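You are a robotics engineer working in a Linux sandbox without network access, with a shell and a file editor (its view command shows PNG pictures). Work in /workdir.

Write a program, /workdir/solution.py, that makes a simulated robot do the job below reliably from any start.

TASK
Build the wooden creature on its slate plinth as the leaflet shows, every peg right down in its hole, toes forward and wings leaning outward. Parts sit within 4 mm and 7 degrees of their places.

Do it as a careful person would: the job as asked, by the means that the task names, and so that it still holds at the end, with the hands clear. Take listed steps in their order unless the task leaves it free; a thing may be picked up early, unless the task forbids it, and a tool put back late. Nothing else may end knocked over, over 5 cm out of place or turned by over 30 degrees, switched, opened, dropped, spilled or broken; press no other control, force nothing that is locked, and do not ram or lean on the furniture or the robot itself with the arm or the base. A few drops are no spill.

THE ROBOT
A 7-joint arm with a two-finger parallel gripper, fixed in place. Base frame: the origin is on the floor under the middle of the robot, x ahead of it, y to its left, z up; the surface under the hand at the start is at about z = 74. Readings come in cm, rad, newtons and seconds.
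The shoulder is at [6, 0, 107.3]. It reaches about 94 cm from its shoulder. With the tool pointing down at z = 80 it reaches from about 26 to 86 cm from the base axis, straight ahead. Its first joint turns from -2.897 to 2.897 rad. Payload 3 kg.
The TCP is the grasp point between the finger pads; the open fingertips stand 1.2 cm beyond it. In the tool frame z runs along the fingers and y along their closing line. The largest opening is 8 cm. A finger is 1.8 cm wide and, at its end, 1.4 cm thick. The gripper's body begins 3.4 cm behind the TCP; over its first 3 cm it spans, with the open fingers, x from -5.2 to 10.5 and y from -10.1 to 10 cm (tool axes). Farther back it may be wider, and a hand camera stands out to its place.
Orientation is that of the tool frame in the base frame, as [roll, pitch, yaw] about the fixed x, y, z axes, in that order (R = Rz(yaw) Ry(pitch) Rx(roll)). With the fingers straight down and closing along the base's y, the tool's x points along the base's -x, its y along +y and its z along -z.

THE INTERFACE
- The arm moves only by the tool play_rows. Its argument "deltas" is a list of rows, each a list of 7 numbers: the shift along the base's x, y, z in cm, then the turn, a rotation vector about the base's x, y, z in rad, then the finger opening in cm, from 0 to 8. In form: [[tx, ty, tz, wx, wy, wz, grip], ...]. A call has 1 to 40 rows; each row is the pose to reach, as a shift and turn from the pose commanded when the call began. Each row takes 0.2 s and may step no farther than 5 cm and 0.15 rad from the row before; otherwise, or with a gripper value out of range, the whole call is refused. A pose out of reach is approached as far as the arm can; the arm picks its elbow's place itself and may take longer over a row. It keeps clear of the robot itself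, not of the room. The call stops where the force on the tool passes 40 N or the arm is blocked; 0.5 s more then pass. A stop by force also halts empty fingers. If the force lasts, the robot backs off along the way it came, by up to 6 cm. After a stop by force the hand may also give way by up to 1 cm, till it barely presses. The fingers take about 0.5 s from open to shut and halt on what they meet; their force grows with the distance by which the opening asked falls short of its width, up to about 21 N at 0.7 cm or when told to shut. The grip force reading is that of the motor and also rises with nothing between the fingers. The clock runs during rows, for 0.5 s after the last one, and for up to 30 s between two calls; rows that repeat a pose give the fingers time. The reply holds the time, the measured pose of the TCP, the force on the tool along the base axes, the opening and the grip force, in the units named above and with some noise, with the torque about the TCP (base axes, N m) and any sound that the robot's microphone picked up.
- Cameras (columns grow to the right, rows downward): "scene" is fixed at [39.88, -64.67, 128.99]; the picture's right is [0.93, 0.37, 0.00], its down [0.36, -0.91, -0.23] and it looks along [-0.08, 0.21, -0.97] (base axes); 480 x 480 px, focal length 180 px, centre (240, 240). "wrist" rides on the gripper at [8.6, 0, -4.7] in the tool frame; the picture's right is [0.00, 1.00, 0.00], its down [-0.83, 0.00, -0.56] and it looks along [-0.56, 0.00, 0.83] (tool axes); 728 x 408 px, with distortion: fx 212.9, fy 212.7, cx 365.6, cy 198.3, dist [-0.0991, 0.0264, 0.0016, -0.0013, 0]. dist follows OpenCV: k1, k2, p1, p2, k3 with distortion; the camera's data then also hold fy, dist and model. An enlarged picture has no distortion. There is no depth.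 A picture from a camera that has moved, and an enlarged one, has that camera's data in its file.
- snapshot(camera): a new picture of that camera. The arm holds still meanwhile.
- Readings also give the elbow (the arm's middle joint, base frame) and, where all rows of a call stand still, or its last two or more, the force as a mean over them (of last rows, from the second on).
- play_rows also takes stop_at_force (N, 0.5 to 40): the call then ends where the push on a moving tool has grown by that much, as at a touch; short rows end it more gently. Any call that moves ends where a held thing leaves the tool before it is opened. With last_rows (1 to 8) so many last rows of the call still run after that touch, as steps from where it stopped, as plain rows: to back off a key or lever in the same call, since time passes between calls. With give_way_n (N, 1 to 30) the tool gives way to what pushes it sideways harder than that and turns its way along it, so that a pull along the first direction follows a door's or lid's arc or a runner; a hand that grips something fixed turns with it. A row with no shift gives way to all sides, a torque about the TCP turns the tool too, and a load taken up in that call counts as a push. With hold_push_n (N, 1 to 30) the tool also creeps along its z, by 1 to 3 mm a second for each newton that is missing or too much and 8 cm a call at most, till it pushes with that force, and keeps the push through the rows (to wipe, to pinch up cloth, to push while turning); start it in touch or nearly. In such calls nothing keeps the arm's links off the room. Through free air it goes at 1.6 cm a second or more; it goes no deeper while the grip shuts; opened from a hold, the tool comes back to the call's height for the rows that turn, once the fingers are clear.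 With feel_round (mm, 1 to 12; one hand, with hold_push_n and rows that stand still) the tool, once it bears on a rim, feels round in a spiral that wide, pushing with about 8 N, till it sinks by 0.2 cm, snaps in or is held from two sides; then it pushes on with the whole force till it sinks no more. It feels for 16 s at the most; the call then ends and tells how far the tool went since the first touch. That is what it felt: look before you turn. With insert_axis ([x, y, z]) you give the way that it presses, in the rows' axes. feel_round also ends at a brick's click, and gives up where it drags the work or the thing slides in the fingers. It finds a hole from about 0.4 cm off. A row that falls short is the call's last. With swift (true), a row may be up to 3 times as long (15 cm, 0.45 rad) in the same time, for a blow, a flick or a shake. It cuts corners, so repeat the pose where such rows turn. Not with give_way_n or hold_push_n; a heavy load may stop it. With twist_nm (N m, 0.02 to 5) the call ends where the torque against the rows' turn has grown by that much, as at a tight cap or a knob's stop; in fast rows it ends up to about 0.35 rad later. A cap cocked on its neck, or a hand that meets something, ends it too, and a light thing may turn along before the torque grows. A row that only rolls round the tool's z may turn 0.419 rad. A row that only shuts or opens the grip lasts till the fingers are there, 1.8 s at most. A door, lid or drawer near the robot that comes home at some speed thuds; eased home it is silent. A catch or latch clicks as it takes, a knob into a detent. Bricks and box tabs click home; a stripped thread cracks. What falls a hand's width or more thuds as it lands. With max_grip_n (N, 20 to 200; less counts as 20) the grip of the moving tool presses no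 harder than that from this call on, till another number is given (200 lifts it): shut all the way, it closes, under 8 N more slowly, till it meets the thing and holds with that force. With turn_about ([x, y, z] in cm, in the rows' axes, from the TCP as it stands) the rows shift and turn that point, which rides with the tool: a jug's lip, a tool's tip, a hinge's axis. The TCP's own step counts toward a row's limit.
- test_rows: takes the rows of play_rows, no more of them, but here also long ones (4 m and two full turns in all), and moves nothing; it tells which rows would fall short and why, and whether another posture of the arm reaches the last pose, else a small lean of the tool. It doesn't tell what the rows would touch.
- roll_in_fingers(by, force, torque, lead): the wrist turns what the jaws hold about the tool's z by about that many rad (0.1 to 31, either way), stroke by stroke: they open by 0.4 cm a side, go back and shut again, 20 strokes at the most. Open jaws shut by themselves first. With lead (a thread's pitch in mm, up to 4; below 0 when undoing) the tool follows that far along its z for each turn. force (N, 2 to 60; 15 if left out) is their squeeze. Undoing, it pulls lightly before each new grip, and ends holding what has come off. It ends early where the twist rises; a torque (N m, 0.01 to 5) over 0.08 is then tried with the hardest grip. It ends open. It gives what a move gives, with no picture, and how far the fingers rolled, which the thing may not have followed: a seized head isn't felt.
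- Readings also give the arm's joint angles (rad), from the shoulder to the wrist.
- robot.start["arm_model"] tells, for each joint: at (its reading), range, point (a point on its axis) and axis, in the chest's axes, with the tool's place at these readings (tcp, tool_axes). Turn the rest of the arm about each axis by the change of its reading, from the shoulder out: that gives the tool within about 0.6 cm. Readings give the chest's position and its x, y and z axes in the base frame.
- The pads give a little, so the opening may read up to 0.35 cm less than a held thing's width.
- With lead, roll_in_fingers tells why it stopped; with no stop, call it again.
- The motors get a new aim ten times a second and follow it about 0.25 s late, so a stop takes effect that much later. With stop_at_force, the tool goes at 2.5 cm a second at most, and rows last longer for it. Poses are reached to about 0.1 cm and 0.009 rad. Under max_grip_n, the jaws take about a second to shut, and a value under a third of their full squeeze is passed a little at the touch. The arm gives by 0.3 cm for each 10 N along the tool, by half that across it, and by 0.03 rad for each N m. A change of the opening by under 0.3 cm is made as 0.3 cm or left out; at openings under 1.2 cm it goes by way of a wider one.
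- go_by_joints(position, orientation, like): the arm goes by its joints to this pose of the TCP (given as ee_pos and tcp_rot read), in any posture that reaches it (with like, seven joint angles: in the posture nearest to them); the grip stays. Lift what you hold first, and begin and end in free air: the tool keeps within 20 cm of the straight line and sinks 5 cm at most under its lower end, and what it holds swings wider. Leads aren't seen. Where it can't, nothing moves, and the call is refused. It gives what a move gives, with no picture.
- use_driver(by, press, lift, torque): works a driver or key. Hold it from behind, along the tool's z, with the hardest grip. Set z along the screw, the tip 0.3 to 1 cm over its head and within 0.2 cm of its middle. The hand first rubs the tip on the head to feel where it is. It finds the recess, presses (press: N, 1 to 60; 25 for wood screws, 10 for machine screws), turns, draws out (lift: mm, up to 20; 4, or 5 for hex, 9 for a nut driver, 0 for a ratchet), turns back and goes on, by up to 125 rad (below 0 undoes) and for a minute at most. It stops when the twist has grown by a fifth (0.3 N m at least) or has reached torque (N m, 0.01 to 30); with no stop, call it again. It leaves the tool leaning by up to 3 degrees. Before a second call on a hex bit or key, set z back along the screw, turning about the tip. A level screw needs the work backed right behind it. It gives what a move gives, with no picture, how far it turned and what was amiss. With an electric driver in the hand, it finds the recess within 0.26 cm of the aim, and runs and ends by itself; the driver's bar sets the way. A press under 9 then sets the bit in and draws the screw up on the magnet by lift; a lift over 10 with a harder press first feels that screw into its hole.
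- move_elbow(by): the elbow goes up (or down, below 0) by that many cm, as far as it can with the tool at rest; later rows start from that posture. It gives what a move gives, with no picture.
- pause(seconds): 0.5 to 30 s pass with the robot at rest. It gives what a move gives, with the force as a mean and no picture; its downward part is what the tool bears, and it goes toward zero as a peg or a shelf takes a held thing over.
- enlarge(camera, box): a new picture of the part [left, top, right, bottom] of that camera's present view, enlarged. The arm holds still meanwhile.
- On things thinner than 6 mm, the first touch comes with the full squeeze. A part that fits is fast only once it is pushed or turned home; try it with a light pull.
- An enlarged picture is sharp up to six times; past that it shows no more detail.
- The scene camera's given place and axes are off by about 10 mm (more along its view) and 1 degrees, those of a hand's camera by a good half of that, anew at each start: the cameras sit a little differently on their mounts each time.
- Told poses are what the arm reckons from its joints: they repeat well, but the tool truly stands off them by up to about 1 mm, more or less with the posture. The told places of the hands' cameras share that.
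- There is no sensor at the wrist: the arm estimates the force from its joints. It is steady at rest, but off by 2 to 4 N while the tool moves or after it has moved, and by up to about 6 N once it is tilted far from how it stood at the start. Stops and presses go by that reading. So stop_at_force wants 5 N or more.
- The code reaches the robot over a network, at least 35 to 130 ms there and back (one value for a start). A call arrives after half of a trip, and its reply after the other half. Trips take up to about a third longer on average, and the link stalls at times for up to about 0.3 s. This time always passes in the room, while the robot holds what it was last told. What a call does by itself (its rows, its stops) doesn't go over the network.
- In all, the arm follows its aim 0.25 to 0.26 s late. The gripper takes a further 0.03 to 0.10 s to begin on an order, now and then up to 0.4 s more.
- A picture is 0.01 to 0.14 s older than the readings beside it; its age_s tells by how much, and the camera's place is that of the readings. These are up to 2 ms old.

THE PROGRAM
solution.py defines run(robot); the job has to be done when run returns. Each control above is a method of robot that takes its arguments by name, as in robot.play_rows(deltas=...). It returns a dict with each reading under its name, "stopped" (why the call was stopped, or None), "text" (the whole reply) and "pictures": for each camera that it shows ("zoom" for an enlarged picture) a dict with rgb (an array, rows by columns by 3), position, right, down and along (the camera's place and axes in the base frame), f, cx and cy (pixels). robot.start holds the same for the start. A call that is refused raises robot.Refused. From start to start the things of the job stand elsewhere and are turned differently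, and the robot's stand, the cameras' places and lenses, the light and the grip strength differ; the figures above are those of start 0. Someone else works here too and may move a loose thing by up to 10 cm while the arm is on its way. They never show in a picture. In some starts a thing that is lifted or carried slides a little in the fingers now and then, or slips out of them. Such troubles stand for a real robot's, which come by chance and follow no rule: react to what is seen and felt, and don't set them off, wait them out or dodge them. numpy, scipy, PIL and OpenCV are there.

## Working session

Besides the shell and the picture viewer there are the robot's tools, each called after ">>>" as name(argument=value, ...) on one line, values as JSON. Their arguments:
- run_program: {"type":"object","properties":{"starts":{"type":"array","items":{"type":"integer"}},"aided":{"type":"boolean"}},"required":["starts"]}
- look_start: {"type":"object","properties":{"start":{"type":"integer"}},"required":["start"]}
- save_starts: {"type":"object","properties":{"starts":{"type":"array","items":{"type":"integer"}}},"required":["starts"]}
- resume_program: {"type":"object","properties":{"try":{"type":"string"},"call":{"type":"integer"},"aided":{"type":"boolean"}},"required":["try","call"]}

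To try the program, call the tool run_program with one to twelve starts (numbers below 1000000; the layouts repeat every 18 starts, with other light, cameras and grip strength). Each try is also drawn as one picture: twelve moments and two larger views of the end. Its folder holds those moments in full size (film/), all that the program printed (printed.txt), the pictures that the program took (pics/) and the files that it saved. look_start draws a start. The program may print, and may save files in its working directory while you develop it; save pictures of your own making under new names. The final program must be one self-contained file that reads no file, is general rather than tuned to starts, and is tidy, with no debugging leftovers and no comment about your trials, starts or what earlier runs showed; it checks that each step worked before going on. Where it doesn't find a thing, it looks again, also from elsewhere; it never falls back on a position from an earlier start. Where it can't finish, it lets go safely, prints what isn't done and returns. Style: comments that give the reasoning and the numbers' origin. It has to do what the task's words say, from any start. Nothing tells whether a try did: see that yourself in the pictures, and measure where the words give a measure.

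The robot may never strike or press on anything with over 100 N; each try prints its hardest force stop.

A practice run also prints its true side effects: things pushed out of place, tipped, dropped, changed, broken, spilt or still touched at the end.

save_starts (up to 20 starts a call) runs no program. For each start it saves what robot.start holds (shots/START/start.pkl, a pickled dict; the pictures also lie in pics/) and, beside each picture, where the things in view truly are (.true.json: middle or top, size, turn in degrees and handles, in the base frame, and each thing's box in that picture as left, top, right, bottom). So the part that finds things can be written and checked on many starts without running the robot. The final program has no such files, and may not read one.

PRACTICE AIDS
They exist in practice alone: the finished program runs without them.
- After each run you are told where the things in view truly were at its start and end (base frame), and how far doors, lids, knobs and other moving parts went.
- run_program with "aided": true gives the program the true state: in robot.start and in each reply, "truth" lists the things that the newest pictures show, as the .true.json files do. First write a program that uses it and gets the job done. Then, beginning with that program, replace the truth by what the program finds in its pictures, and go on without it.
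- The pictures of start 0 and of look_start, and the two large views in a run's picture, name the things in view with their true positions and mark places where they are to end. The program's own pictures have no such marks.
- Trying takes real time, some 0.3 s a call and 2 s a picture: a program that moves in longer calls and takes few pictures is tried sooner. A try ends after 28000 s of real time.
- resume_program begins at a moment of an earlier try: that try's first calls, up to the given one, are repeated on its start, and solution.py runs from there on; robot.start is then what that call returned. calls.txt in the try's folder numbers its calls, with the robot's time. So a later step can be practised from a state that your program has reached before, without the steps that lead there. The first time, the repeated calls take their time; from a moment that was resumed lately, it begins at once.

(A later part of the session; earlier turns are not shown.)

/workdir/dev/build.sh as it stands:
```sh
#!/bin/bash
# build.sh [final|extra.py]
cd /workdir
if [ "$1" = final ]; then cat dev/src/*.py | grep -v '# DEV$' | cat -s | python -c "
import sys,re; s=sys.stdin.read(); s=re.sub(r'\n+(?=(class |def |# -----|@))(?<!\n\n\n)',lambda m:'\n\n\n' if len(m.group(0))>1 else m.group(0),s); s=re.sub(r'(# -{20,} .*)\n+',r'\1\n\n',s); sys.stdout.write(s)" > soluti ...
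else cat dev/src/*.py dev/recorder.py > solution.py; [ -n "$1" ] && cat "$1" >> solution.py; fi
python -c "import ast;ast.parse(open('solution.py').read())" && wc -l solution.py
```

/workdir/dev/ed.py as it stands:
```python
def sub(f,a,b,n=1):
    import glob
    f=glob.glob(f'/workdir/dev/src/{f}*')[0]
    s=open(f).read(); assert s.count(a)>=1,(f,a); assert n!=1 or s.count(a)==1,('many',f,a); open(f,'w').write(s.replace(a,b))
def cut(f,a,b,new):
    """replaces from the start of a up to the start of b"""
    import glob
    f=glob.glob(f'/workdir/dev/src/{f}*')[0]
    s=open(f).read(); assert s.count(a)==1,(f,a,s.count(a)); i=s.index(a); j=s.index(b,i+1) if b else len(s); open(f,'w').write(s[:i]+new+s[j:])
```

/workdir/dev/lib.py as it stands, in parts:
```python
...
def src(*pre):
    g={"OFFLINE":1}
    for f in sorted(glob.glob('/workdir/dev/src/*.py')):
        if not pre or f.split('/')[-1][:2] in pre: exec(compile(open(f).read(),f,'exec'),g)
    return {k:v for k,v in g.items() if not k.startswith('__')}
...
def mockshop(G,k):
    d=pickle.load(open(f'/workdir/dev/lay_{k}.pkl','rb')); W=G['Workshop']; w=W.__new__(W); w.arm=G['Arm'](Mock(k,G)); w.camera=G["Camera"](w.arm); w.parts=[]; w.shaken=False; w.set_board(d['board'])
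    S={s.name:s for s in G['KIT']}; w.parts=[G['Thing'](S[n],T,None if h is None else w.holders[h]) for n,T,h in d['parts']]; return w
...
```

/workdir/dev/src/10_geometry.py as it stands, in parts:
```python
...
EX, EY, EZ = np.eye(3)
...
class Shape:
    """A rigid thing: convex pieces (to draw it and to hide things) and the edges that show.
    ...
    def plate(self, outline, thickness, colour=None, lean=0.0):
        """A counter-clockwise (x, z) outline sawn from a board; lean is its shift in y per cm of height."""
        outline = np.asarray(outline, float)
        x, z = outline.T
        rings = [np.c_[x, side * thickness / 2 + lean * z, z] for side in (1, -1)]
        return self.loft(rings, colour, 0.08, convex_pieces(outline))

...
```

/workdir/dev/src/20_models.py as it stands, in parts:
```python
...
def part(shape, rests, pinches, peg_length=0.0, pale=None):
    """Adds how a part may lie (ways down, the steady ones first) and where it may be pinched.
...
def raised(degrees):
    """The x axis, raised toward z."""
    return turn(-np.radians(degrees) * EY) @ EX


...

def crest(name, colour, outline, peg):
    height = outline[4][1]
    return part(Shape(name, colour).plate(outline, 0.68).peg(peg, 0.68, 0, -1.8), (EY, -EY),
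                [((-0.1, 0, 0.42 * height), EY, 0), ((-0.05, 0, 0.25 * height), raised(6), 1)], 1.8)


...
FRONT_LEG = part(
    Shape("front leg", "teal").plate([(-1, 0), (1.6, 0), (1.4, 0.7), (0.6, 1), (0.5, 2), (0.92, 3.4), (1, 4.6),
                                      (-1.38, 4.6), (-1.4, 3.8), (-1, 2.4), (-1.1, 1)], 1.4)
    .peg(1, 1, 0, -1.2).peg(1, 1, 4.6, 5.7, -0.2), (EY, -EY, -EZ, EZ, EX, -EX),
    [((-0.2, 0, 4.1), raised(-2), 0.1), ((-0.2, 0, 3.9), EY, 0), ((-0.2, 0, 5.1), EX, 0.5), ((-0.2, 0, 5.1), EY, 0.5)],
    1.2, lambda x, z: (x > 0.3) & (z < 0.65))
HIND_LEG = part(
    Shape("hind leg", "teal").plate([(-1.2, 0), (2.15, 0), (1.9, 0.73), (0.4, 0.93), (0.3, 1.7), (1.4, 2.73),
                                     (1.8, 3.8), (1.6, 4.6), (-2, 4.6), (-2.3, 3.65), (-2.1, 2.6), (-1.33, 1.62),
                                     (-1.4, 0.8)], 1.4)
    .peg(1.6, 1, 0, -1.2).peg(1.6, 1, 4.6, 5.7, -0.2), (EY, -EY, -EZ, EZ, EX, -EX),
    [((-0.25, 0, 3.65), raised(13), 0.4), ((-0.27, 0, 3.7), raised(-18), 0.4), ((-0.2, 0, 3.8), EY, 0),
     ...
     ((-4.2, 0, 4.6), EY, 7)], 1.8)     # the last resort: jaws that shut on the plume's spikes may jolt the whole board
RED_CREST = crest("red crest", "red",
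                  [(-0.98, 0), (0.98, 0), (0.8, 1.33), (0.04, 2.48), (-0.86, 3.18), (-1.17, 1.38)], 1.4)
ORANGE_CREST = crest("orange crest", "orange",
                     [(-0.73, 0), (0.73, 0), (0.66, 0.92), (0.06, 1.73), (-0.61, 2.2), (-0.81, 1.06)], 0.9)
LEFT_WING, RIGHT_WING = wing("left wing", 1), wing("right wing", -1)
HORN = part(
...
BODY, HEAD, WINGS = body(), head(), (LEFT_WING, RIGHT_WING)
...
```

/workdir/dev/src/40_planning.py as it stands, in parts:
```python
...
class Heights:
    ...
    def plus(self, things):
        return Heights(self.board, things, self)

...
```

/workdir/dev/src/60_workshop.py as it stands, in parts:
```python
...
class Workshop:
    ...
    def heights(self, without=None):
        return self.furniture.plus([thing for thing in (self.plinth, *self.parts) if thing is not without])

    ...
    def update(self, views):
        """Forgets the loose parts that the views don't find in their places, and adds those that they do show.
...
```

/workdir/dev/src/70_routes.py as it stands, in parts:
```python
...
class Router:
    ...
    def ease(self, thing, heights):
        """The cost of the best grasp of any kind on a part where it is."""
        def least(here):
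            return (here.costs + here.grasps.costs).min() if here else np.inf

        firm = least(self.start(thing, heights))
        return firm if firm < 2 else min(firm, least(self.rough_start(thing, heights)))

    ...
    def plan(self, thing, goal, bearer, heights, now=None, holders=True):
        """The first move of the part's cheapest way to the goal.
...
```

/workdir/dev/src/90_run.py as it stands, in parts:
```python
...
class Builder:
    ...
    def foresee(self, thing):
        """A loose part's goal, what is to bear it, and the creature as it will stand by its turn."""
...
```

```bash
cd /workdir/dev && cat src/80_handling.py src/90_run.py
```

```text
# ---------------------------------------------------------------------------- taking and setting parts

def offset(T, goal):
    """How far a pose is from a goal, in the goal's axes: shift and turn."""
    D = inverse(goal) @ T
    return D[:3, 3], turn_vector(D[:3, :3])


def show(T, goal): return np.round(offset(T, goal)[0], 2).tolist(), np.round(offset(T, goal)[1], 3).tolist()  # DEV


class Hand:
    """One move of a part: taking it, measuring how it lies in the fingers, and setting it in or down."""

    def __init__(self, shop, thing, move):
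        self.shop, self.arm, self.camera, self.thing, self.move = shop, shop.arm, shop.camera, thing, move
        self.shape, self.heights = thing.shape, shop.heights(without=thing)
        self.width, self.touched = move.width, False
        self.spare = 0.0 if move.firm else spare(self.shape, move.into)

    def holds(self):
        return self.arm.load and self.arm.opening > max(self.width - 0.5, self.width / 2)

    def widest(self, tool, width):
        """The widest useful opening for which there is room beside the part."""
        way = [tool @ pose((0, 0, -back)) for back in (0, 1, 2, 4)]
        narrowest = width + 2 * GAP
        room = min(self.heights.gripper_room(way, narrowest).min(), 0.25)
        return next((opening for opening in np.minimum(width + np.array([1.6, 1.2, 0.9]), 8)
                     if self.heights.gripper_room(way, opening + 0.2).min() >= max(room, 0.05)), narrowest)

    def backed_off(self, tool, opening):
        """The pose along the fingers from which the hand is free to go straight up."""
        way = [tool @ pose((0, 0, -back)) for back in np.arange(1, 12.0)]
        clear = np.cumprod(self.heights.gripper_room(way, opening) > 0) > 0
        room = np.minimum(self.shop.heights().gripper_room(way, opening), 0.5) * clear
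        return way[2 + room[2:].argmax()]

    def take(self, views):
        thing, arm, on_part = self.thing, self.arm, self.move.on_part
        tool = thing.T @ on_part
        opening = self.widest(tool, self.width)
        if not self.shop.heights().gripper_room([arm.T], opening)[0]:
            arm.go_up(self.shop.heights())
        arm.set_grip(opening)
        arm.travel(self.backed_off(tool, opening), self.shop.heights(), [tool])
        view, others = self.camera.shoot(thing.middle, self.shape.radius + 1), self.shop.things(without=thing)
        # Someone may have moved the part while the arm was on its way.
        seen, agree = fit(self.shape, thing.T, [view], others, (0.2, 0.1), (0.1, 0.1, 0.05, 0.02, 0.02, 0.03))
        log("  before grasp", round(agree, 2), show(seen, thing.T))  # DEV
        if in_sight(view, self.shape, thing.T, others) and (agree < 0.4 or apart(seen, thing.T)[0] > 0.4):
            raise Trouble(f"the {self.shape.name} is no longer where it was")
        thing.T = self.shop.refit(thing, [*views, view], others, (0.1,))[1].T
        tool, self.touched = thing.T @ on_part, True
        if not (arm.move(tool @ pose((0, 0, -2)), 0.5, stop_at_force=7) and arm.move(tool, 0.3, stop_at_force=7)):
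            # The fingertips may touch the table a little early.
            if apart(arm.T, tool)[0] > 0.2:
                raise Trouble(f"the fingers met something on their way to the {self.shape.name}")
        else:
            arm.settle(tool)
        log("  at grasp", show(arm.T, tool), arm.force)  # DEV
        held, before = inverse(arm.T) @ thing.T, arm.T
        arm.set_grip(0)
        log("  shut", arm.opening, round(self.width, 2), arm.force)  # DEV
        globals().get("GRASPS", []).append((len(globals().get("REC", self).__dict__.get("log", [])), self.shape.name, self.move.dev, held, arm.T, arm.opening, self.width))  # DEV
        if arm.stopped or thing.into and apart(arm.T, before)[0] > 0.3:     # as a rule, the tool gives by under 0.2 cm
            raise Trouble(f"the hand was jolted as it closed on the {self.shape.name}")
        if not (-0.45 if self.move.firm else -0.3 * self.width) < arm.opening - self.width < 0.3:
            raise Trouble(f"the fingers did not close on the {self.shape.name} as they should")
        # The pads centre the part and square it up; along them it stays where it was.
        squared = inverse(on_part)
        squared[[0, 2], 3] += (held @ on_part)[[0, 2], 3]
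        arm.load, self.width = Thing(self.shape, squared), arm.opening
        up, taken = thing.T[:3, 2] if thing.into else EZ, arm.T
        if not arm.move(shifted(taken, (self.shape.peg_length + 0.8) * up), 0.3, stop_at_force=12) and self.holds():
            arm.move(taken, 0.3, stop_at_force=25)      # pulling on would drag the board along
            self.let_go()
            raise Trouble(f"the {self.shape.name} did not come up freely")
        thing.into = None
        self.look()

    def draw_in(self):
        """A part that falls from high up may tumble 10 cm, so a far one is first brought well within reach, low."""
        arm = self.arm
        far = np.linalg.norm(arm.T[:2, 3] - Kinematics.SHOULDER[:2]) - 72       # the arm takes parts up to some 84 cm
        for climb in (0.2, 0.5, 1) if far > 2 else ():
            way = [glide(arm.T, shifted(arm.T, far * (climb * EZ - level(radial(arm.T[:3, 3])))))]
            if (arm.room(stepped(way, 1, 0.1), self.heights).min() > 0.5
                    and arm.passable(way, self.heights) and arm.run_along(way)):
                log("  drawn in", round(far, 1), climb)  # DEV
                return

    def look(self, centre=None, field=0.0):
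        """Finds how the part lies in the fingers, and gives the picture.

        Held by broad faces, it can only shift along the pads and turn about the closing line.
        """
        arm, prior = self.arm, self.arm.T @ self.arm.load.T
        if not self.holds():
            raise Trouble(f"the {self.shape.name} slipped out of the fingers")
        view = self.camera.shoot(carry(prior, self.shape.middle) if centre is None else centre,
                                 max(self.shape.radius + 1, field))
        others, self.thing.T = self.shop.things(without=self.thing), prior
        if not in_sight(view, self.shape, prior, others):
            log("  in hand: hidden")  # DEV
            return view
        askew = np.array([0, 1, 0, 1, 0, 1]) * (not self.move.firm or self.shape in WINGS and self.width > 1)
        T, agree = fit(self.shape, prior, [view], others, (0.25, 0.15, 0.1),
                       (0.1, 0.04, 0.1, 0.015, 0.025, 0.015) + 0.06 * askew, frame=arm.T)
        log("  in hand", round(agree, 2), show(T @ inverse(prior) @ arm.T, arm.T), arm.opening)  # DEV
        if agree < 0.9:
            # It may have slid. If so, that will have been mostly down or up, for weight and pushes act that way.
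            closing = arm.T[:3, 1]
            aside = unit(np.cross(closing, -EZ))
            down = np.cross(aside, closing)
            frame = pose(arm.T[:3, 3], np.c_[aside, closing, down])
            starts = [shifted(turned_about(prior, turn(angle * closing), arm.T[:3, 3]), x * aside + z * down)
                      for x, z, angle in ((0, 0.4, 0), (0, 0.9, 0), (0, -0.5, 0), (0.5, 0.2, 0), (-0.5, 0.2, 0),
                                          (0, 0.2, 0.2), (0, 0.2, -0.2))]
            if agree < 0.5:
                starts += [turned_about(prior, turn(angle * axis), arm.T[:3, 3])
                           for angle in (0.5, -0.5, 0.25, -0.25) for axis in arm.T[:3, :3].T]
            slid = [fit(self.shape, start, [view], others, (0.5, 0.25, 0.15, 0.1),
                        (0.25, 0.05, 0.8, 0.02, 0.1, 0.02) + 0.15 * askew, prior, frame) for start in starts]
            best = max(slid, key=lambda s: s[1])
            # Of many fits, one is a little better by chance, the more so if it is also turned.
            lead = 0.08 if best[1] > 0.86 else 0.16 if apart(best[0], T)[1] < 0.04 else 0.25
            log("  slid?", round(best[1], 2), show(best[0] @ inverse(prior) @ frame, frame), "TAKEN" * (best[1] > agree + lead))  # DEV
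            if best[1] > agree + lead:
                T, agree = best
        if agree < 0.3:
            raise Trouble(f"the {self.shape.name} is not in the fingers as it should be")
        arm.load.T, self.thing.T = inverse(arm.T) @ T, T
        return view

    def tool_for(self, T):
        return T @ inverse(self.arm.load.T)

    def aim(self, goal, bearer):
        """Sees the part and the hole in one picture, so that the camera's errors fall out; gives the goal anew."""
        view = self.look(carry(goal, (0, 0, 2)), 5)
        others = self.shop.things(without=bearer)
        if not in_sight(view, bearer.shape, bearer.T, others):
            log("  bearer: hidden")  # DEV
            return goal
        T, agree = fit(bearer.shape, bearer.T, [view], others, (0.25, 0.15, 0.1), (0.1, 0.1, 0.07, 0.005, 0.005, 0.01),
                       frame=self.move.goal)
        log("  bearer", round(agree, 2), show(T @ inverse(bearer.T) @ self.move.goal, self.move.goal))  # DEV
        if agree < 0.55:        # it may have been nudged; in its place, more of its edges agree
            found, more = max((fit(bearer.shape, shifted(bearer.T, 0.6 * level(azimuth)), [view], others,
                                   (0.5, 0.25, 0.15, 0.1), (0.5, 0.5, 0.02, 0.005, 0.005, 0.03), frame=self.move.goal)
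                               for azimuth in np.arange(6) * np.pi / 3), key=lambda f: f[1])
            log("  nudged?", round(more, 2), show(found @ inverse(bearer.T) @ self.move.goal, self.move.goal))  # DEV
            if more > max(0.6, agree + 0.25):
                change = found @ inverse(bearer.T)
                self.shop.displace(bearer, change)
                self.move.goal, self.heights = change @ self.move.goal, self.shop.heights(without=self.thing)
                return self.move.goal
        if agree < 0.3:
            raise Trouble(f"the {bearer.shape.name} is not where it was")
        return T @ inverse(bearer.T) @ self.move.goal

    def set_in(self):
        arm, depth, goal = self.arm, self.shape.peg_length - self.spare, self.move.goal
        up = goal[:3, 2]

        def height():
            return offset(arm.T @ arm.load.T, goal)[0][2]

        arm.travel(self.tool_for(shifted(goal, (depth + 0.8) * up)), self.heights, [self.tool_for(goal)])
        for spiral in (3, 5, 5, 9):
            goal = self.aim(goal, self.move.into)
            over = self.tool_for(shifted(goal, (depth + 0.3) * up))
            if arm.move(over, 0.3, stop_at_force=10):
                arm.settle(over, carry(arm.load.T, (0, 0, -self.shape.peg_length)))
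                log("  over hole", show(arm.T @ arm.load.T, goal), arm.force)  # DEV
                # It takes some 6 N for a peg's chamfer to lead the arm aside.
                arm.move(shifted(arm.T, -(height() + 0.05) * up), 0.1, stop_at_force=10)
            log("  down", show(arm.T @ arm.load.T, goal), arm.force, (arm.stopped or "")[:30])  # DEV
            if not self.holds():
                raise Trouble(f"the {self.shape.name} slipped out of the fingers")
            if 0.15 < height() < depth + 0.2:       # any higher, and it is not the peg's tip that has touched
                arm.play([arm.T] * 2, hold_push_n=8, feel_round=spiral, insert_axis=(-up).tolist())
                log("  felt", show(arm.T @ arm.load.T, goal), arm.force, (arm.stopped or "")[:300])  # DEV
            self.look()
            log("  seen", show(self.thing.T, goal))  # DEV
            shift = offset(self.thing.T, goal)[0]
            if shift[2] < 0.4 * depth and np.linalg.norm(shift[:2]) < 0.5:
                self.thing.T, self.thing.into = shifted(self.thing.T, -self.spare * up), self.move.into
                return self.let_go()
            arm.move(shifted(arm.T, max(0.6, depth + 0.8 - height()) * up), 0.3)
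            arm.move(self.tool_for(shifted(goal, (depth + 0.8) * up)), 0.3, stop_at_force=10)
        raise Trouble(f"the {self.shape.name} does not go into its hole")

    def set_down(self):
        arm, goal = self.arm, self.move.goal
        arm.travel(self.tool_for(shifted(goal, 1.5 * EZ)), self.heights, [self.tool_for(goal)])
        self.look()
        goal = shifted(goal, -self.spare * EZ)
        arm.move(self.tool_for(shifted(goal, 0.03 * EZ)), 0.15, stop_at_force=5)
        log("  laid", show(arm.T @ arm.load.T, goal), arm.force, (arm.stopped or "")[:30])  # DEV
        self.thing.T = goal
        self.let_go()

    def put_away(self, spot):
        """Lowers the part onto a free spot just as it is held."""
        arm = self.arm
        R = turn((radial(spot) - radial(arm.T[:3, 3])) * EZ) @ turn_onto(arm.T[:3, 2], -EZ) @ arm.T[:3, :3]
        drop = max(1.4, -carry(pose(R=R) @ arm.load.T, self.shape.corners)[:, 2].min())
        arm.travel(pose(spot + (drop + 3) * EZ, R), self.heights)
        arm.move(pose(spot + drop * EZ, R), 0.2, stop_at_force=5)
        self.thing.T = arm.T @ arm.load.T
        self.let_go()

    def let_go(self):
        arm = self.arm
        opening = self.widest(arm.T, arm.opening + 0.15)
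        arm.load = None
        arm.set_grip(opening)
        log("  opened", arm.opening, arm.force)  # DEV
        arm.move(self.backed_off(arm.T, opening), 0.4, stop_at_force=10)


# ---------------------------------------------------------------------------- the job

def log(*a): print(f"[{len(REC.log) if 'REC' in globals() else 0}]", *a, file=LOG, flush=True)  # DEV
LOG = open("log.txt", "w") if "OFFLINE" not in globals() else sys.stdout  # DEV


class Builder:
    def __init__(self, shop):
        self.shop, self.arm, self.router = shop, shop.arm, Router(shop)
        self.hand, self.checked, self.shoves = None, collections.Counter(), collections.Counter()

    def open_seats(self):
        """What is left to do, step by step."""
        filled = [thing.seat for thing in self.shop.parts]
        return [left for left in ([seat for seat in step if seat not in filled] for step in STEPS) if left]

    def goal(self, seat):
        """The seat's part, its pose there, and what bears it."""
        shape, bearer, place = seat
        bearer = next(thing for thing in self.shop.things()
                      if thing.shape is bearer and (thing.seat or bearer is PLINTH))
        return shape, bearer.T @ pose(place), bearer

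    def inspect(self, thing):
        """Looks at a loose part closely; gives the views."""
        shop = self.shop
        shapes = ([shape for shape in WINGS if shape in shop.lacking(shop.creature()[1:])] if thing.shape in WINGS
                  else [thing.shape])
        # The ruff's outline repeats every 30 degrees, but its square hole does not.
        spins = (0, -1, 1) if thing.shape is RUFF and not thing.into else (0,)
        hints = [Thing(thing.shape, thing.T @ pose(R=turn(k * np.pi / 6 * EZ)), thing.into) for k in spins]
        seen, views = shop.examine(shapes, thing.middle, thing.shape.radius + 1.5, shop.things(without=thing), hints)
        if not seen:
            shop.parts.remove(thing)
            raise Trouble(f"the {thing.shape.name} is not where it was")
        log("  moved by", show(seen.T, thing.T), seen.middle.round(2))  # DEV
        if seen.shape is not thing.shape:       # from afar the wings may be taken for one another
            shop.parts = [other for other in shop.parts if other.shape is not seen.shape]
        thing.shape, thing.T, thing.into = seen.shape, seen.T, seen.into
        return views

    def check_seat(self, thing, seat):
        """Measures how a part sits, with the hand away; it counts as built in if it is right down."""
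        shop, goal = self.shop, self.goal(seat)[1]
        if thing.shape is HORN:
            goal = pose(goal[:3, 3], turn_onto(thing.T[:3, 2], goal[:3, 2]) @ thing.T[:3, :3])
        views = shop.close_views(carry(goal, thing.shape.middle), max(thing.shape.radius + 1, 4))
        thing.T, agree = max((fit(thing.shape, start, views, shop.things(without=thing), (0.4, 0.25, 0.15, 0.1),
                                  (0.3, 0.3, 0.6, 0.1, 0.1, 0.1), frame=start)
                              for start in (goal, thing.T)), key=lambda f: f[1])
        log("SEAT", thing.shape.name, len(views), round(agree, 2), show(thing.T, goal))  # DEV
        shift, lean = offset(thing.T, goal)
        straight = np.linalg.norm(lean[:2]) < 0.1 and (abs(lean[2]) < 0.2 or thing.shape in (HORN, RUFF))
        thing.seat = seat if agree > 0.4 and shift[2] < 0.2 and straight else None

    def move(self, thing, views, move):
        log("MOVE", thing.shape.name, move.dev)  # DEV
        if not np.isfinite(move.cost):
            raise Trouble(f"there is no way to take the {thing.shape.name} to its seat")
        self.hand = Hand(self.shop, thing, move)
        self.hand.take(views)
        self.hand.draw_in()
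        self.hand.set_in() if move.into else self.hand.set_down()
        self.hand = None

    def shove(self, thing, stroke):
        arm, start, end = self.arm, stroke.start, stroke.end
        log("SHOVE", thing.shape.name, start[:3, 3].round(1), end[:3, 3].round(1), stroke.opening, round(stroke.ease, 1), thing.T[:3].round(3).tolist())  # DEV
        arm.set_grip(stroke.opening)
        arm.travel(shifted(start, 3 * EZ), self.shop.heights(), [start, end])
        if arm.move(start, 0.3, stop_at_force=6):
            arm.move(end, 0.4, stop_at_force=10)
        log("  shoved", show(arm.T, end), arm.force, arm.stopped)  # DEV
        gone = (arm.T[:3, 3] - start[:3, 3]) * (1, 1, 0)
        thing.T = between(thing.T, stroke.T, np.linalg.norm(gone) / apart(start, end)[0])
        arm.play(stepped(chain([arm.T, shifted(arm.T, -0.1 * gone), shifted(arm.T, 4 * EZ - 0.1 * gone)]), 0.5, 0.1))

    def uncover(self, thing, move, neighbours=True):
        """Where even the best grasp is risky, sets a neighbour aside or shoves the part; tells whether it did."""
        other = self.router.in_the_way_of(thing) if neighbours and move.risk > 4 else None
        if other:
            log("in the way of", thing.shape.name, move.dev, "is", other.shape.name)  # DEV
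            self.set_aside(other, for_another=True)
            return True
        # A shove takes the place of a very poor grasp, but one that doesn't help is not repeated for ever.
        stroke = self.router.stroke(thing) if move.risk > 5 + self.shoves[thing] and not thing.into else None
        if stroke and stroke.ease < move.risk:
            self.shoves[thing] += 1
            self.shove(thing, stroke)
            return True
        return False

    def install(self, thing, seat):
        """Takes the part to its seat, in as many moves as it needs."""
        for _ in range(10):
            views = self.inspect(thing)
            shape, goal, bearer = self.goal(seat)
            if thing.shape is not shape:
                return
            if apart(thing.T, goal)[0] < 0.25:
                self.check_seat(thing, seat)
                if thing.seat:
                    return
            move = self.router.plan(thing, goal, bearer, self.shop.heights(without=thing))
            if not self.uncover(thing, move):
                self.move(thing, views, move)
                if thing.into is bearer:
                    return self.check_seat(thing, seat)

    def foresee(self, thing):
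        """A loose part's goal, what is to bear it, and the creature as it will stand by its turn."""
        bearers, standing = {PLINTH: self.shop.plinth}, [self.shop.plinth]
        for step in STEPS:
            placed = [Thing(shape, bearers[bearer].T @ pose(place), bearers[bearer]) for shape, bearer, place in step]
            for part in placed:
                if part.shape is thing.shape:
                    return part.T, part.into, standing
                bearers[part.shape] = part
            standing += placed

    def set_aside(self, thing, for_another=False):
        """Moves a part to where it can be taken in its turn. If it only makes room for another, it takes no holder."""
        for _ in range(6):
            views = self.inspect(thing)
            (goal, bearer, standing), now = self.foresee(thing), self.shop.heights(without=thing)
            move = self.router.plan(thing, goal, bearer, now.plus(standing), now, not for_another)
            if not self.uncover(thing, move, not for_another):
                return self.move(thing, views, move)

    def make_way(self, thing):
        """Sets a part aside now if it would be much harder, or hardly possible, to take it past the creature."""
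        now, later = (self.shop.furniture.plus(built) for built in (self.shop.creature(), self.foresee(thing)[2]))
        if self.router.ease(thing, later) > 3.5:
            self.inspect(thing)
            log("make way?", thing.shape.name, [round(self.router.ease(thing, h), 1) for h in (now, later)])  # DEV
            if self.router.ease(thing, later) > np.clip(self.router.ease(thing, now) + 0.7, 3.5, 5):
                self.set_aside(thing)

    def free_hand(self):
        """Puts down what the fingers still hold and withdraws them."""
        arm, hand, thing = self.arm, self.hand, self.hand.thing
        self.router.failed.append((hand.shape, hand.move.on_part, hand.touched))
        if hand.holds():
            arm.move(shifted(arm.T, 2.6 * EZ), 0.3, stop_at_force=20)
            hand.put_away(self.router.free_spot(thing, hand.heights))
        else:
            if arm.load:        # it has fallen, so it is to be looked for below, or in its hole if that was near
                self.shop.parts.remove(thing)
                thing.T = arm.T @ arm.load.T
                if hand.move.into and apart(thing.T, hand.move.goal)[0] < 4:
                    thing.T, thing.into = hand.move.goal, hand.move.into
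            arm.load = None
            if arm.grip == 0:
                arm.set_grip(arm.opening + 1)
            arm.move(arm.T @ pose((0, 0, -3)), 0.4, stop_at_force=15)
        self.hand = None

    def review(self):
        """Looks the creature over from the top down. A part that bears nothing and sits amiss is to be redone."""
        shop = self.shop
        built = sorted((thing for thing in shop.parts if thing.seat), key=lambda thing: -KIT.index(thing.shape))
        views = shop.close_views(shop.creature_middle(), 11) if built else []
        for thing in built:
            bears = any(other.seat and thing.shape in (other.seat[1], *UNDER.get(other.shape, ())) for other in built)
            if not bears and any(in_sight(view, thing.shape, thing.T, shop.things(without=thing)) for view in views):
                T, agree = fit(thing.shape, thing.T, views, shop.things(without=thing), (0.25, 0.15),
                               (0.2, 0.2, 0.2, 0.03, 0.03, 0.03))
                log("review", thing.shape.name, round(agree, 2), show(T, thing.T))  # DEV
                if agree < 0.5 or apart(T, thing.T)[0] > 0.2:
                    self.check_seat(thing, thing.seat)

    def next_job(self):
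        """The next part to handle and its seat; no seat if it is only to be checked for lying in the way."""
        shop, seats = self.shop, self.open_seats()[0]
        if any(shape in shop.lacking(shop.parts) for shape, _, _ in seats):
            shop.search()
        loose = [thing for thing in shop.parts if not thing.seat]
        for thing in loose:
            if self.checked[thing] < 3 and all(thing.shape is not seat[0] for seat in seats):
                return thing, None
        due = [thing for thing in loose if any(thing.shape is seat[0] for seat in seats)]
        if not due:
            raise Trouble(f"the {seats[0][0].name} is not to be found")
        k, thing = self.router.first_of([self.goal(seat) for seat in seats], due)
        return thing, seats[k]

    def build(self):
        """Works until all is built and reviewed. After a setback, it frees the hand and looks around anew."""
        shop, setbacks, upset, thing = self.shop, 0, False, None
        while setbacks < 25:
            try:
                if not shop.calibrated:
                    shop.find_plinth()
                elif upset:
                    if self.hand:
                        self.free_hand()
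                    shop.follow()
                    shop.search(thing)
                    # A part that is still lacking might hide a built one.
                    if not thing or thing.shape not in shop.lacking(shop.parts):
                        self.review()
                upset, thing = False, None
                snapshot(self)  # DEV
                if not self.open_seats():
                    self.review()
                    if not self.open_seats():
                        return
                thing, seat = self.next_job()
                if seat:
                    self.install(thing, seat)
                    setbacks += not thing.seat
                else:
                    self.checked[thing] += 1
                    self.make_way(thing)
                    self.checked[thing] = 3
            # The last two come from a picture or a fit that was useless.
            except (Trouble, self.arm.robot.Refused, ValueError, cv2.error) as trouble:
                log("TROUBLE", trouble)  # DEV
                isinstance(trouble, Trouble) or traceback.print_exc(file=LOG)  # DEV
                print("Setback:", trouble)
                setbacks, upset = setbacks + 1, True
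                if setbacks > globals().get('LIMIT', 13): return  # DEV

    def withdraw(self):
        """Lets go of what is still held, low over whatever is below, and takes the hand up and away."""
        arm = self.arm
        if self.hand and self.hand.holds():
            try:
                self.free_hand()
            except (Trouble, arm.robot.Refused):
                arm.move(pose((*arm.T[:2, 3], TABLE), arm.T[:3, :3]), 0.5, stop_at_force=6)
                self.hand.let_go()
        arm.load = None
        if self.shop.calibrated:
            arm.go_up(self.shop.heights())


def snapshot(b): "REC" in globals() and REC.snapshot(b)  # DEV
def run(robot):
    builder = Builder(Workshop(robot))
    builder.build()
    try:
        builder.withdraw()
    except (Trouble, robot.Refused) as trouble:
        print("The hand could not be withdrawn:", trouble)
    left = [seat[0].name for step in builder.open_seats() for seat in step]
    print(f"Not built in: {', '.join(left)}." if left else "The creature is built.")
```

```bash
cd /workdir/dev && cat > /tmp/e1.py <<'EOF'
from ed import *
sub('20','''def crest(name, colour, outline, peg):
    height = outline[4][1]
    return part(Shape(name, colour).plate(outline, 0.68).peg(peg, 0.68, 0, -1.8), (EY, -EY),
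                [((-0.1, 0, 0.42 * height), EY, 0), ((-0.05, 0, 0.25 * height), raised(6), 1)], 1.8)
''','''def crest(name, colour, outline, peg, rake, by_faces, by_edges):
    """Near its foot both edges slope back by the rake, in degrees; pads that aren't square to them cock the peg."""
    height = outline[4][1]
    return part(Shape(name, colour).plate(outline, 0.68).peg(peg, 0.68, 0, -1.8), (EY, -EY),
                [((-0.1, 0, 0.42 * height), EY, by_faces), ((-0.05, 0, 0.25 * height), raised(rake), by_edges)], 1.8)
''')
sub('20','''RED_CREST = crest("red crest", "red",
                  [(-0.98, 0), (0.98, 0), (0.8, 1.33), (0.04, 2.48), (-0.86, 3.18), (-1.17, 1.38)], 1.4)
ORANGE_CREST = crest("orange crest", "orange",
                     [(-0.73, 0), (0.73, 0), (0.66, 0.92), (0.06, 1.73), (-0.61, 2.2), (-0.81, 1.06)], 0.9)
''','''# Jaws that shut on the red crest's faces while it stands in its holder may jolt the board, so its edges come first.
RED_CREST = crest("red crest", "red", [(-0.98, 0), (0.98, 0), (0.8, 1.33), (0.04, 2.48), (-0.86, 3.18), (-1.17, 1.38)],
                  peg=1.4, rake=8.7, by_faces=2.2, by_edges=0)
ORANGE_CREST = crest("orange crest", "orange",
                     [(-0.73, 0), (0.73, 0), (0.66, 0.92), (0.06, 1.73), (-0.61, 2.2), (-0.81, 1.06)],
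                     peg=0.9, rake=6, by_faces=0, by_edges=1)
''')
EOF
PYTHONPATH=. python /tmp/e1.py && ./build.sh; grep -h "MOVE red crest" ../runs/03[89]_*/log.txt ../runs/040_*/log.txt ../runs/04[56]_*/log.txt; grep -l "MOVE red crest" ../runs/04[056]_*/log.txt | head -30; ls *.pkl; cat rt2.py
```

```text
2757 solution.py
[402] MOVE red crest 3.1 p0 w0.7 g0.3 t0/1 c0.1/0.1 body
[361] MOVE red crest 3.1 p0 w0.7 g0.3 t1/0 c0.1/0.1 body
[320] MOVE red crest 3.1 p0 w0.7 g0.3 t1/0 c0.1/0.1 body
[347] MOVE red crest 3.1 p0 w0.7 g0.3 t0/0 c0.1/0.1 body
[460] MOVE red crest 3.1 p0 w0.7 g0.3 t1/0 c0.1/0.1 body
[379] MOVE red crest 3.1 p0 w0.7 g0.3 t0/0 c0.1/0.1 body
[488] MOVE red crest 3.1 p0 w0.7 g0.3 t1/0 c0.1/0.1 body
[373] MOVE red crest 3.1 p0 w0.7 g0.3 t0/0 c0.1/0.1 body
[338] MOVE red crest 3.1 p0 w0.7 g0.3 t1/0 c0.1/0.1 body
[394] MOVE red crest 3.1 p0 w0.7 g0.3 t1/0 c0.1/0.1 body
[354] MOVE red crest 3.1 p0 w0.7 g0.3 t0/0 c0.1/0.1 body
[397] MOVE red crest 3.1 p0 w0.7 g0.3 t1/1 c0.1/0.1 body
[426] MOVE red crest 3.1 p0 w0.7 g0.3 t1/0 c0.1/0.1 body
[384] MOVE red crest 3.1 p0 w0.7 g0.3 t0/0 c0.1/0.1 body
[410] MOVE red crest 3.1 p0 w0.7 g0.3 t1/0 c0.1/0.1 body
[582] MOVE red crest 3.1 p0 w0.7 g0.3 t1/0 c0.1/0.1 body
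[633] MOVE red crest 3.8 p0 w0.7 g0.4 t8/7 c0.8/0.1 body
[305] MOVE red crest 3.1 p0 w0.7 g0.3 t1/0 c0.1/0.1 body
[376] MOVE red crest 3.1 p0 w0.7 g0.3 t1/0 c0.1/0.1 body
[458] MOVE red crest 3.1 p0 w0.7 g0.3 t0/0 c0.1/0.1 body
[322] MOVE red crest 3.1 p0 w0.7 g0.3 t0/0 c0.1/0.1 body
[402] MOVE red crest 3.8 p0 w0.7 g0.4 t8/7 c0.8/0.1 body
[367] MOVE red crest 3.1 p0 w0.7 g0.3 t1/1 c0.1/0.1 body
[329] MOVE red crest 3.1 p0 w0.7 g0.3 t0/0 c0.1/0.1 body
[354] MOVE red crest 3.1 p0 w0.7 g0.3 t0/0 c0.1/0.1 body
[359] MOVE red crest 3.1 p0 w0.7 g0.3 t1/0 c0.1/0.1 body
[411] MOVE red crest 3.1 p0 w0.7 g0.3 t1/0 c0.1/0.1 body
[348] MOVE red crest 3.1 p0 w0.7 g0.3 t1/0 c0.1/0.1 body
[454] MOVE red crest 3.1 p0 w0.7 g0.3 t0/0 c0.1/0.1 body
[293] MOVE red crest 3.1 p0 w0.7 g0.3 t1/0 c0.1/0.1 body
[539] MOVE red crest 3.1 p0 w0.7 g0.3 t1/0 c0.1/0.1 body
[597] MOVE red crest 3.1 p0 w0.7 g0.3 t1/0 c0.1/0.1 body
../runs/040_start101/log.txt
../runs/040_start106/log.txt
../runs/040_start107/log.txt
../runs/040_start109/log.txt
../runs/040_start87/log.txt
../runs/040_start93/log.txt
../runs/045_start215/log.txt
../runs/045_start218/log.txt
../runs/045_start219/log.txt
../runs/045_start220/log.txt
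../runs/045_start221/log.txt
../runs/045_start222/log.txt
../runs/046_start220/log.txt
../runs/046_start223/log.txt
../runs/046_start224/log.txt
../runs/046_start231/log.txt
../runs/046_start233/log.txt
../runs/046_start235/log.txt
fit_Hf1.pkl
fit_Hf2.pkl
fit_Hh1.pkl
fit_Hh2.pkl
fit_Hhorn1.pkl
fit_Hhorn2.pkl
fit_Hneck.pkl
fit_Horange.pkl
fit_Hred.pkl
fit_Htail.pkl
fit_Hw1.pkl
fit_Hw2.pkl
fit_body.pkl
fit_fleg.pkl
fit_head.pkl
fit_hleg.pkl
fit_horn.pkl
fit_neck.pkl
fit_neck2.pkl
fit_orange.pkl
fit_red.pkl
fit_ruff.pkl
fit_tail.pkl
fit_wing.pkl
horns.pkl
ikdata.pkl
lay_0.pkl
lay_1.pkl
lay_12.pkl
lay_13.pkl
lay_14.pkl
lay_15.pkl
lay_16.pkl
lay_17.pkl
lay_2.pkl
lay_3.pkl
lay_4.pkl
lay_5.pkl
lay_6.pkl
lay_7.pkl
lay_8.pkl
lay_9.pkl
layouts.pkl
survey.pkl
# rt2.py K...: plays the planning through offline, with perfect moves
from lib import *
import time
G=src(); G0=G['Builder'].build.__globals__; globals().update(G); G0['log']=lambda *a: print(' ',k,*a) if 'in the way' in a[0] else None
for k in sys.argv[1:]:
    w=mockshop(G,int(k)); B=Builder(w); R=B.router; t0=time.time(); out=[]
    def fake(thing,views,move):
        out.append((thing.shape.name,move))
        if not np.isfinite(move.cost): raise Trouble('NONE')
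        thing.T,thing.into=move.goal if move.firm else shifted(move.goal,-spare(thing.shape,move.into)*EZ),move.into
    def seat_it(thing,seat): thing.seat=seat
    B.move=fake; B.inspect=lambda t:None; B.check_seat=seat_it; n=0
    while B.open_seats():
        thing,seat=B.next_job(); out.clear()
        try:
            if seat: B.install(thing,seat)
            else: B.checked.add(thing); B.make_way(thing)
        except Trouble: pass
        n+=len(out)
        if out and (len(out)>1 or out[0][1].cost>6.5 or not seat): print(k,'' if seat else 'EARLY',thing.shape.name,' | '.join(('' if nm==thing.shape.name else nm+' ')+m.dev for nm,m in out),flush=True)
        if seat and not thing.seat: print(k,'FAILED',thing.shape.name); thing.T,thing.seat,thing.into=B.goal(seat)[1],seat,None
    print(k,'moves',n,'time',round(time.time()-t0),flush=True)
```

```bash
cd /workdir/dev && cat > g10.py <<'EOF'
from lib import *
G=src(); globals().update(G)
for k in [0,1,2,3,4,5,6,7,8,9,12,13,14,15,16,17]:
    w=mockshop(G,int(k)); B=Builder(w); R=B.router
    t=next(p for p in w.parts if p.shape is RED_CREST)
    goal,bearer,standing=B.foresee(t)
    w.parts=[p for p in w.parts if p.shape not in (FRONT_LEG,HIND_LEG,BODY)]
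    H=w.heights(without=t).plus(standing)
    m=R.plan(t,goal,bearer,H)
    print(k,m.dev,round(R.ease(t,H),2),flush=True)
EOF
OMP_NUM_THREADS=1 python g10.py 2>&1 | tail -20
```

```text
0 4.1 p1 w2.0 g0.8 t11/11 c0.3/0.5 body 1.07
1 4.1 p1 w2.0 g0.8 t11/11 c0.3/0.5 body 1.07
2 4.1 p1 w2.0 g0.8 t11/11 c0.3/0.5 body 1.07
3 4.1 p1 w2.0 g0.8 t11/11 c0.3/0.5 body 1.07
4 4.1 p1 w2.0 g0.8 t11/11 c0.3/0.5 body 1.07
5 4.1 p1 w2.0 g0.9 t8/9 c0.3/0.5 body 1.06
6 4.1 p1 w2.0 g0.8 t11/11 c0.3/0.5 body 1.07
7 4.1 p1 w2.0 g0.9 t11/11 c0.3/0.5 body 1.06
8 4.1 p1 w2.0 g0.8 t11/11 c0.3/0.5 body 1.07
9 4.1 p1 w2.0 g0.9 t12/11 c0.3/0.5 body 1.07
12 4.1 p1 w2.0 g0.9 t11/11 c0.3/0.5 body 1.07
13 4.1 p1 w2.0 g0.8 t12/11 c0.3/0.5 body 1.07
14 4.1 p1 w2.0 g0.8 t12/11 c0.3/0.5 body 1.07
15 4.1 p1 w2.0 g0.8 t11/11 c0.3/0.5 body 1.07
16 4.1 p1 w2.0 g0.9 t9/9 c0.3/0.5 body 1.07
17 4.1 p1 w2.0 g0.8 t11/11 c0.3/0.5 body 1.07
```

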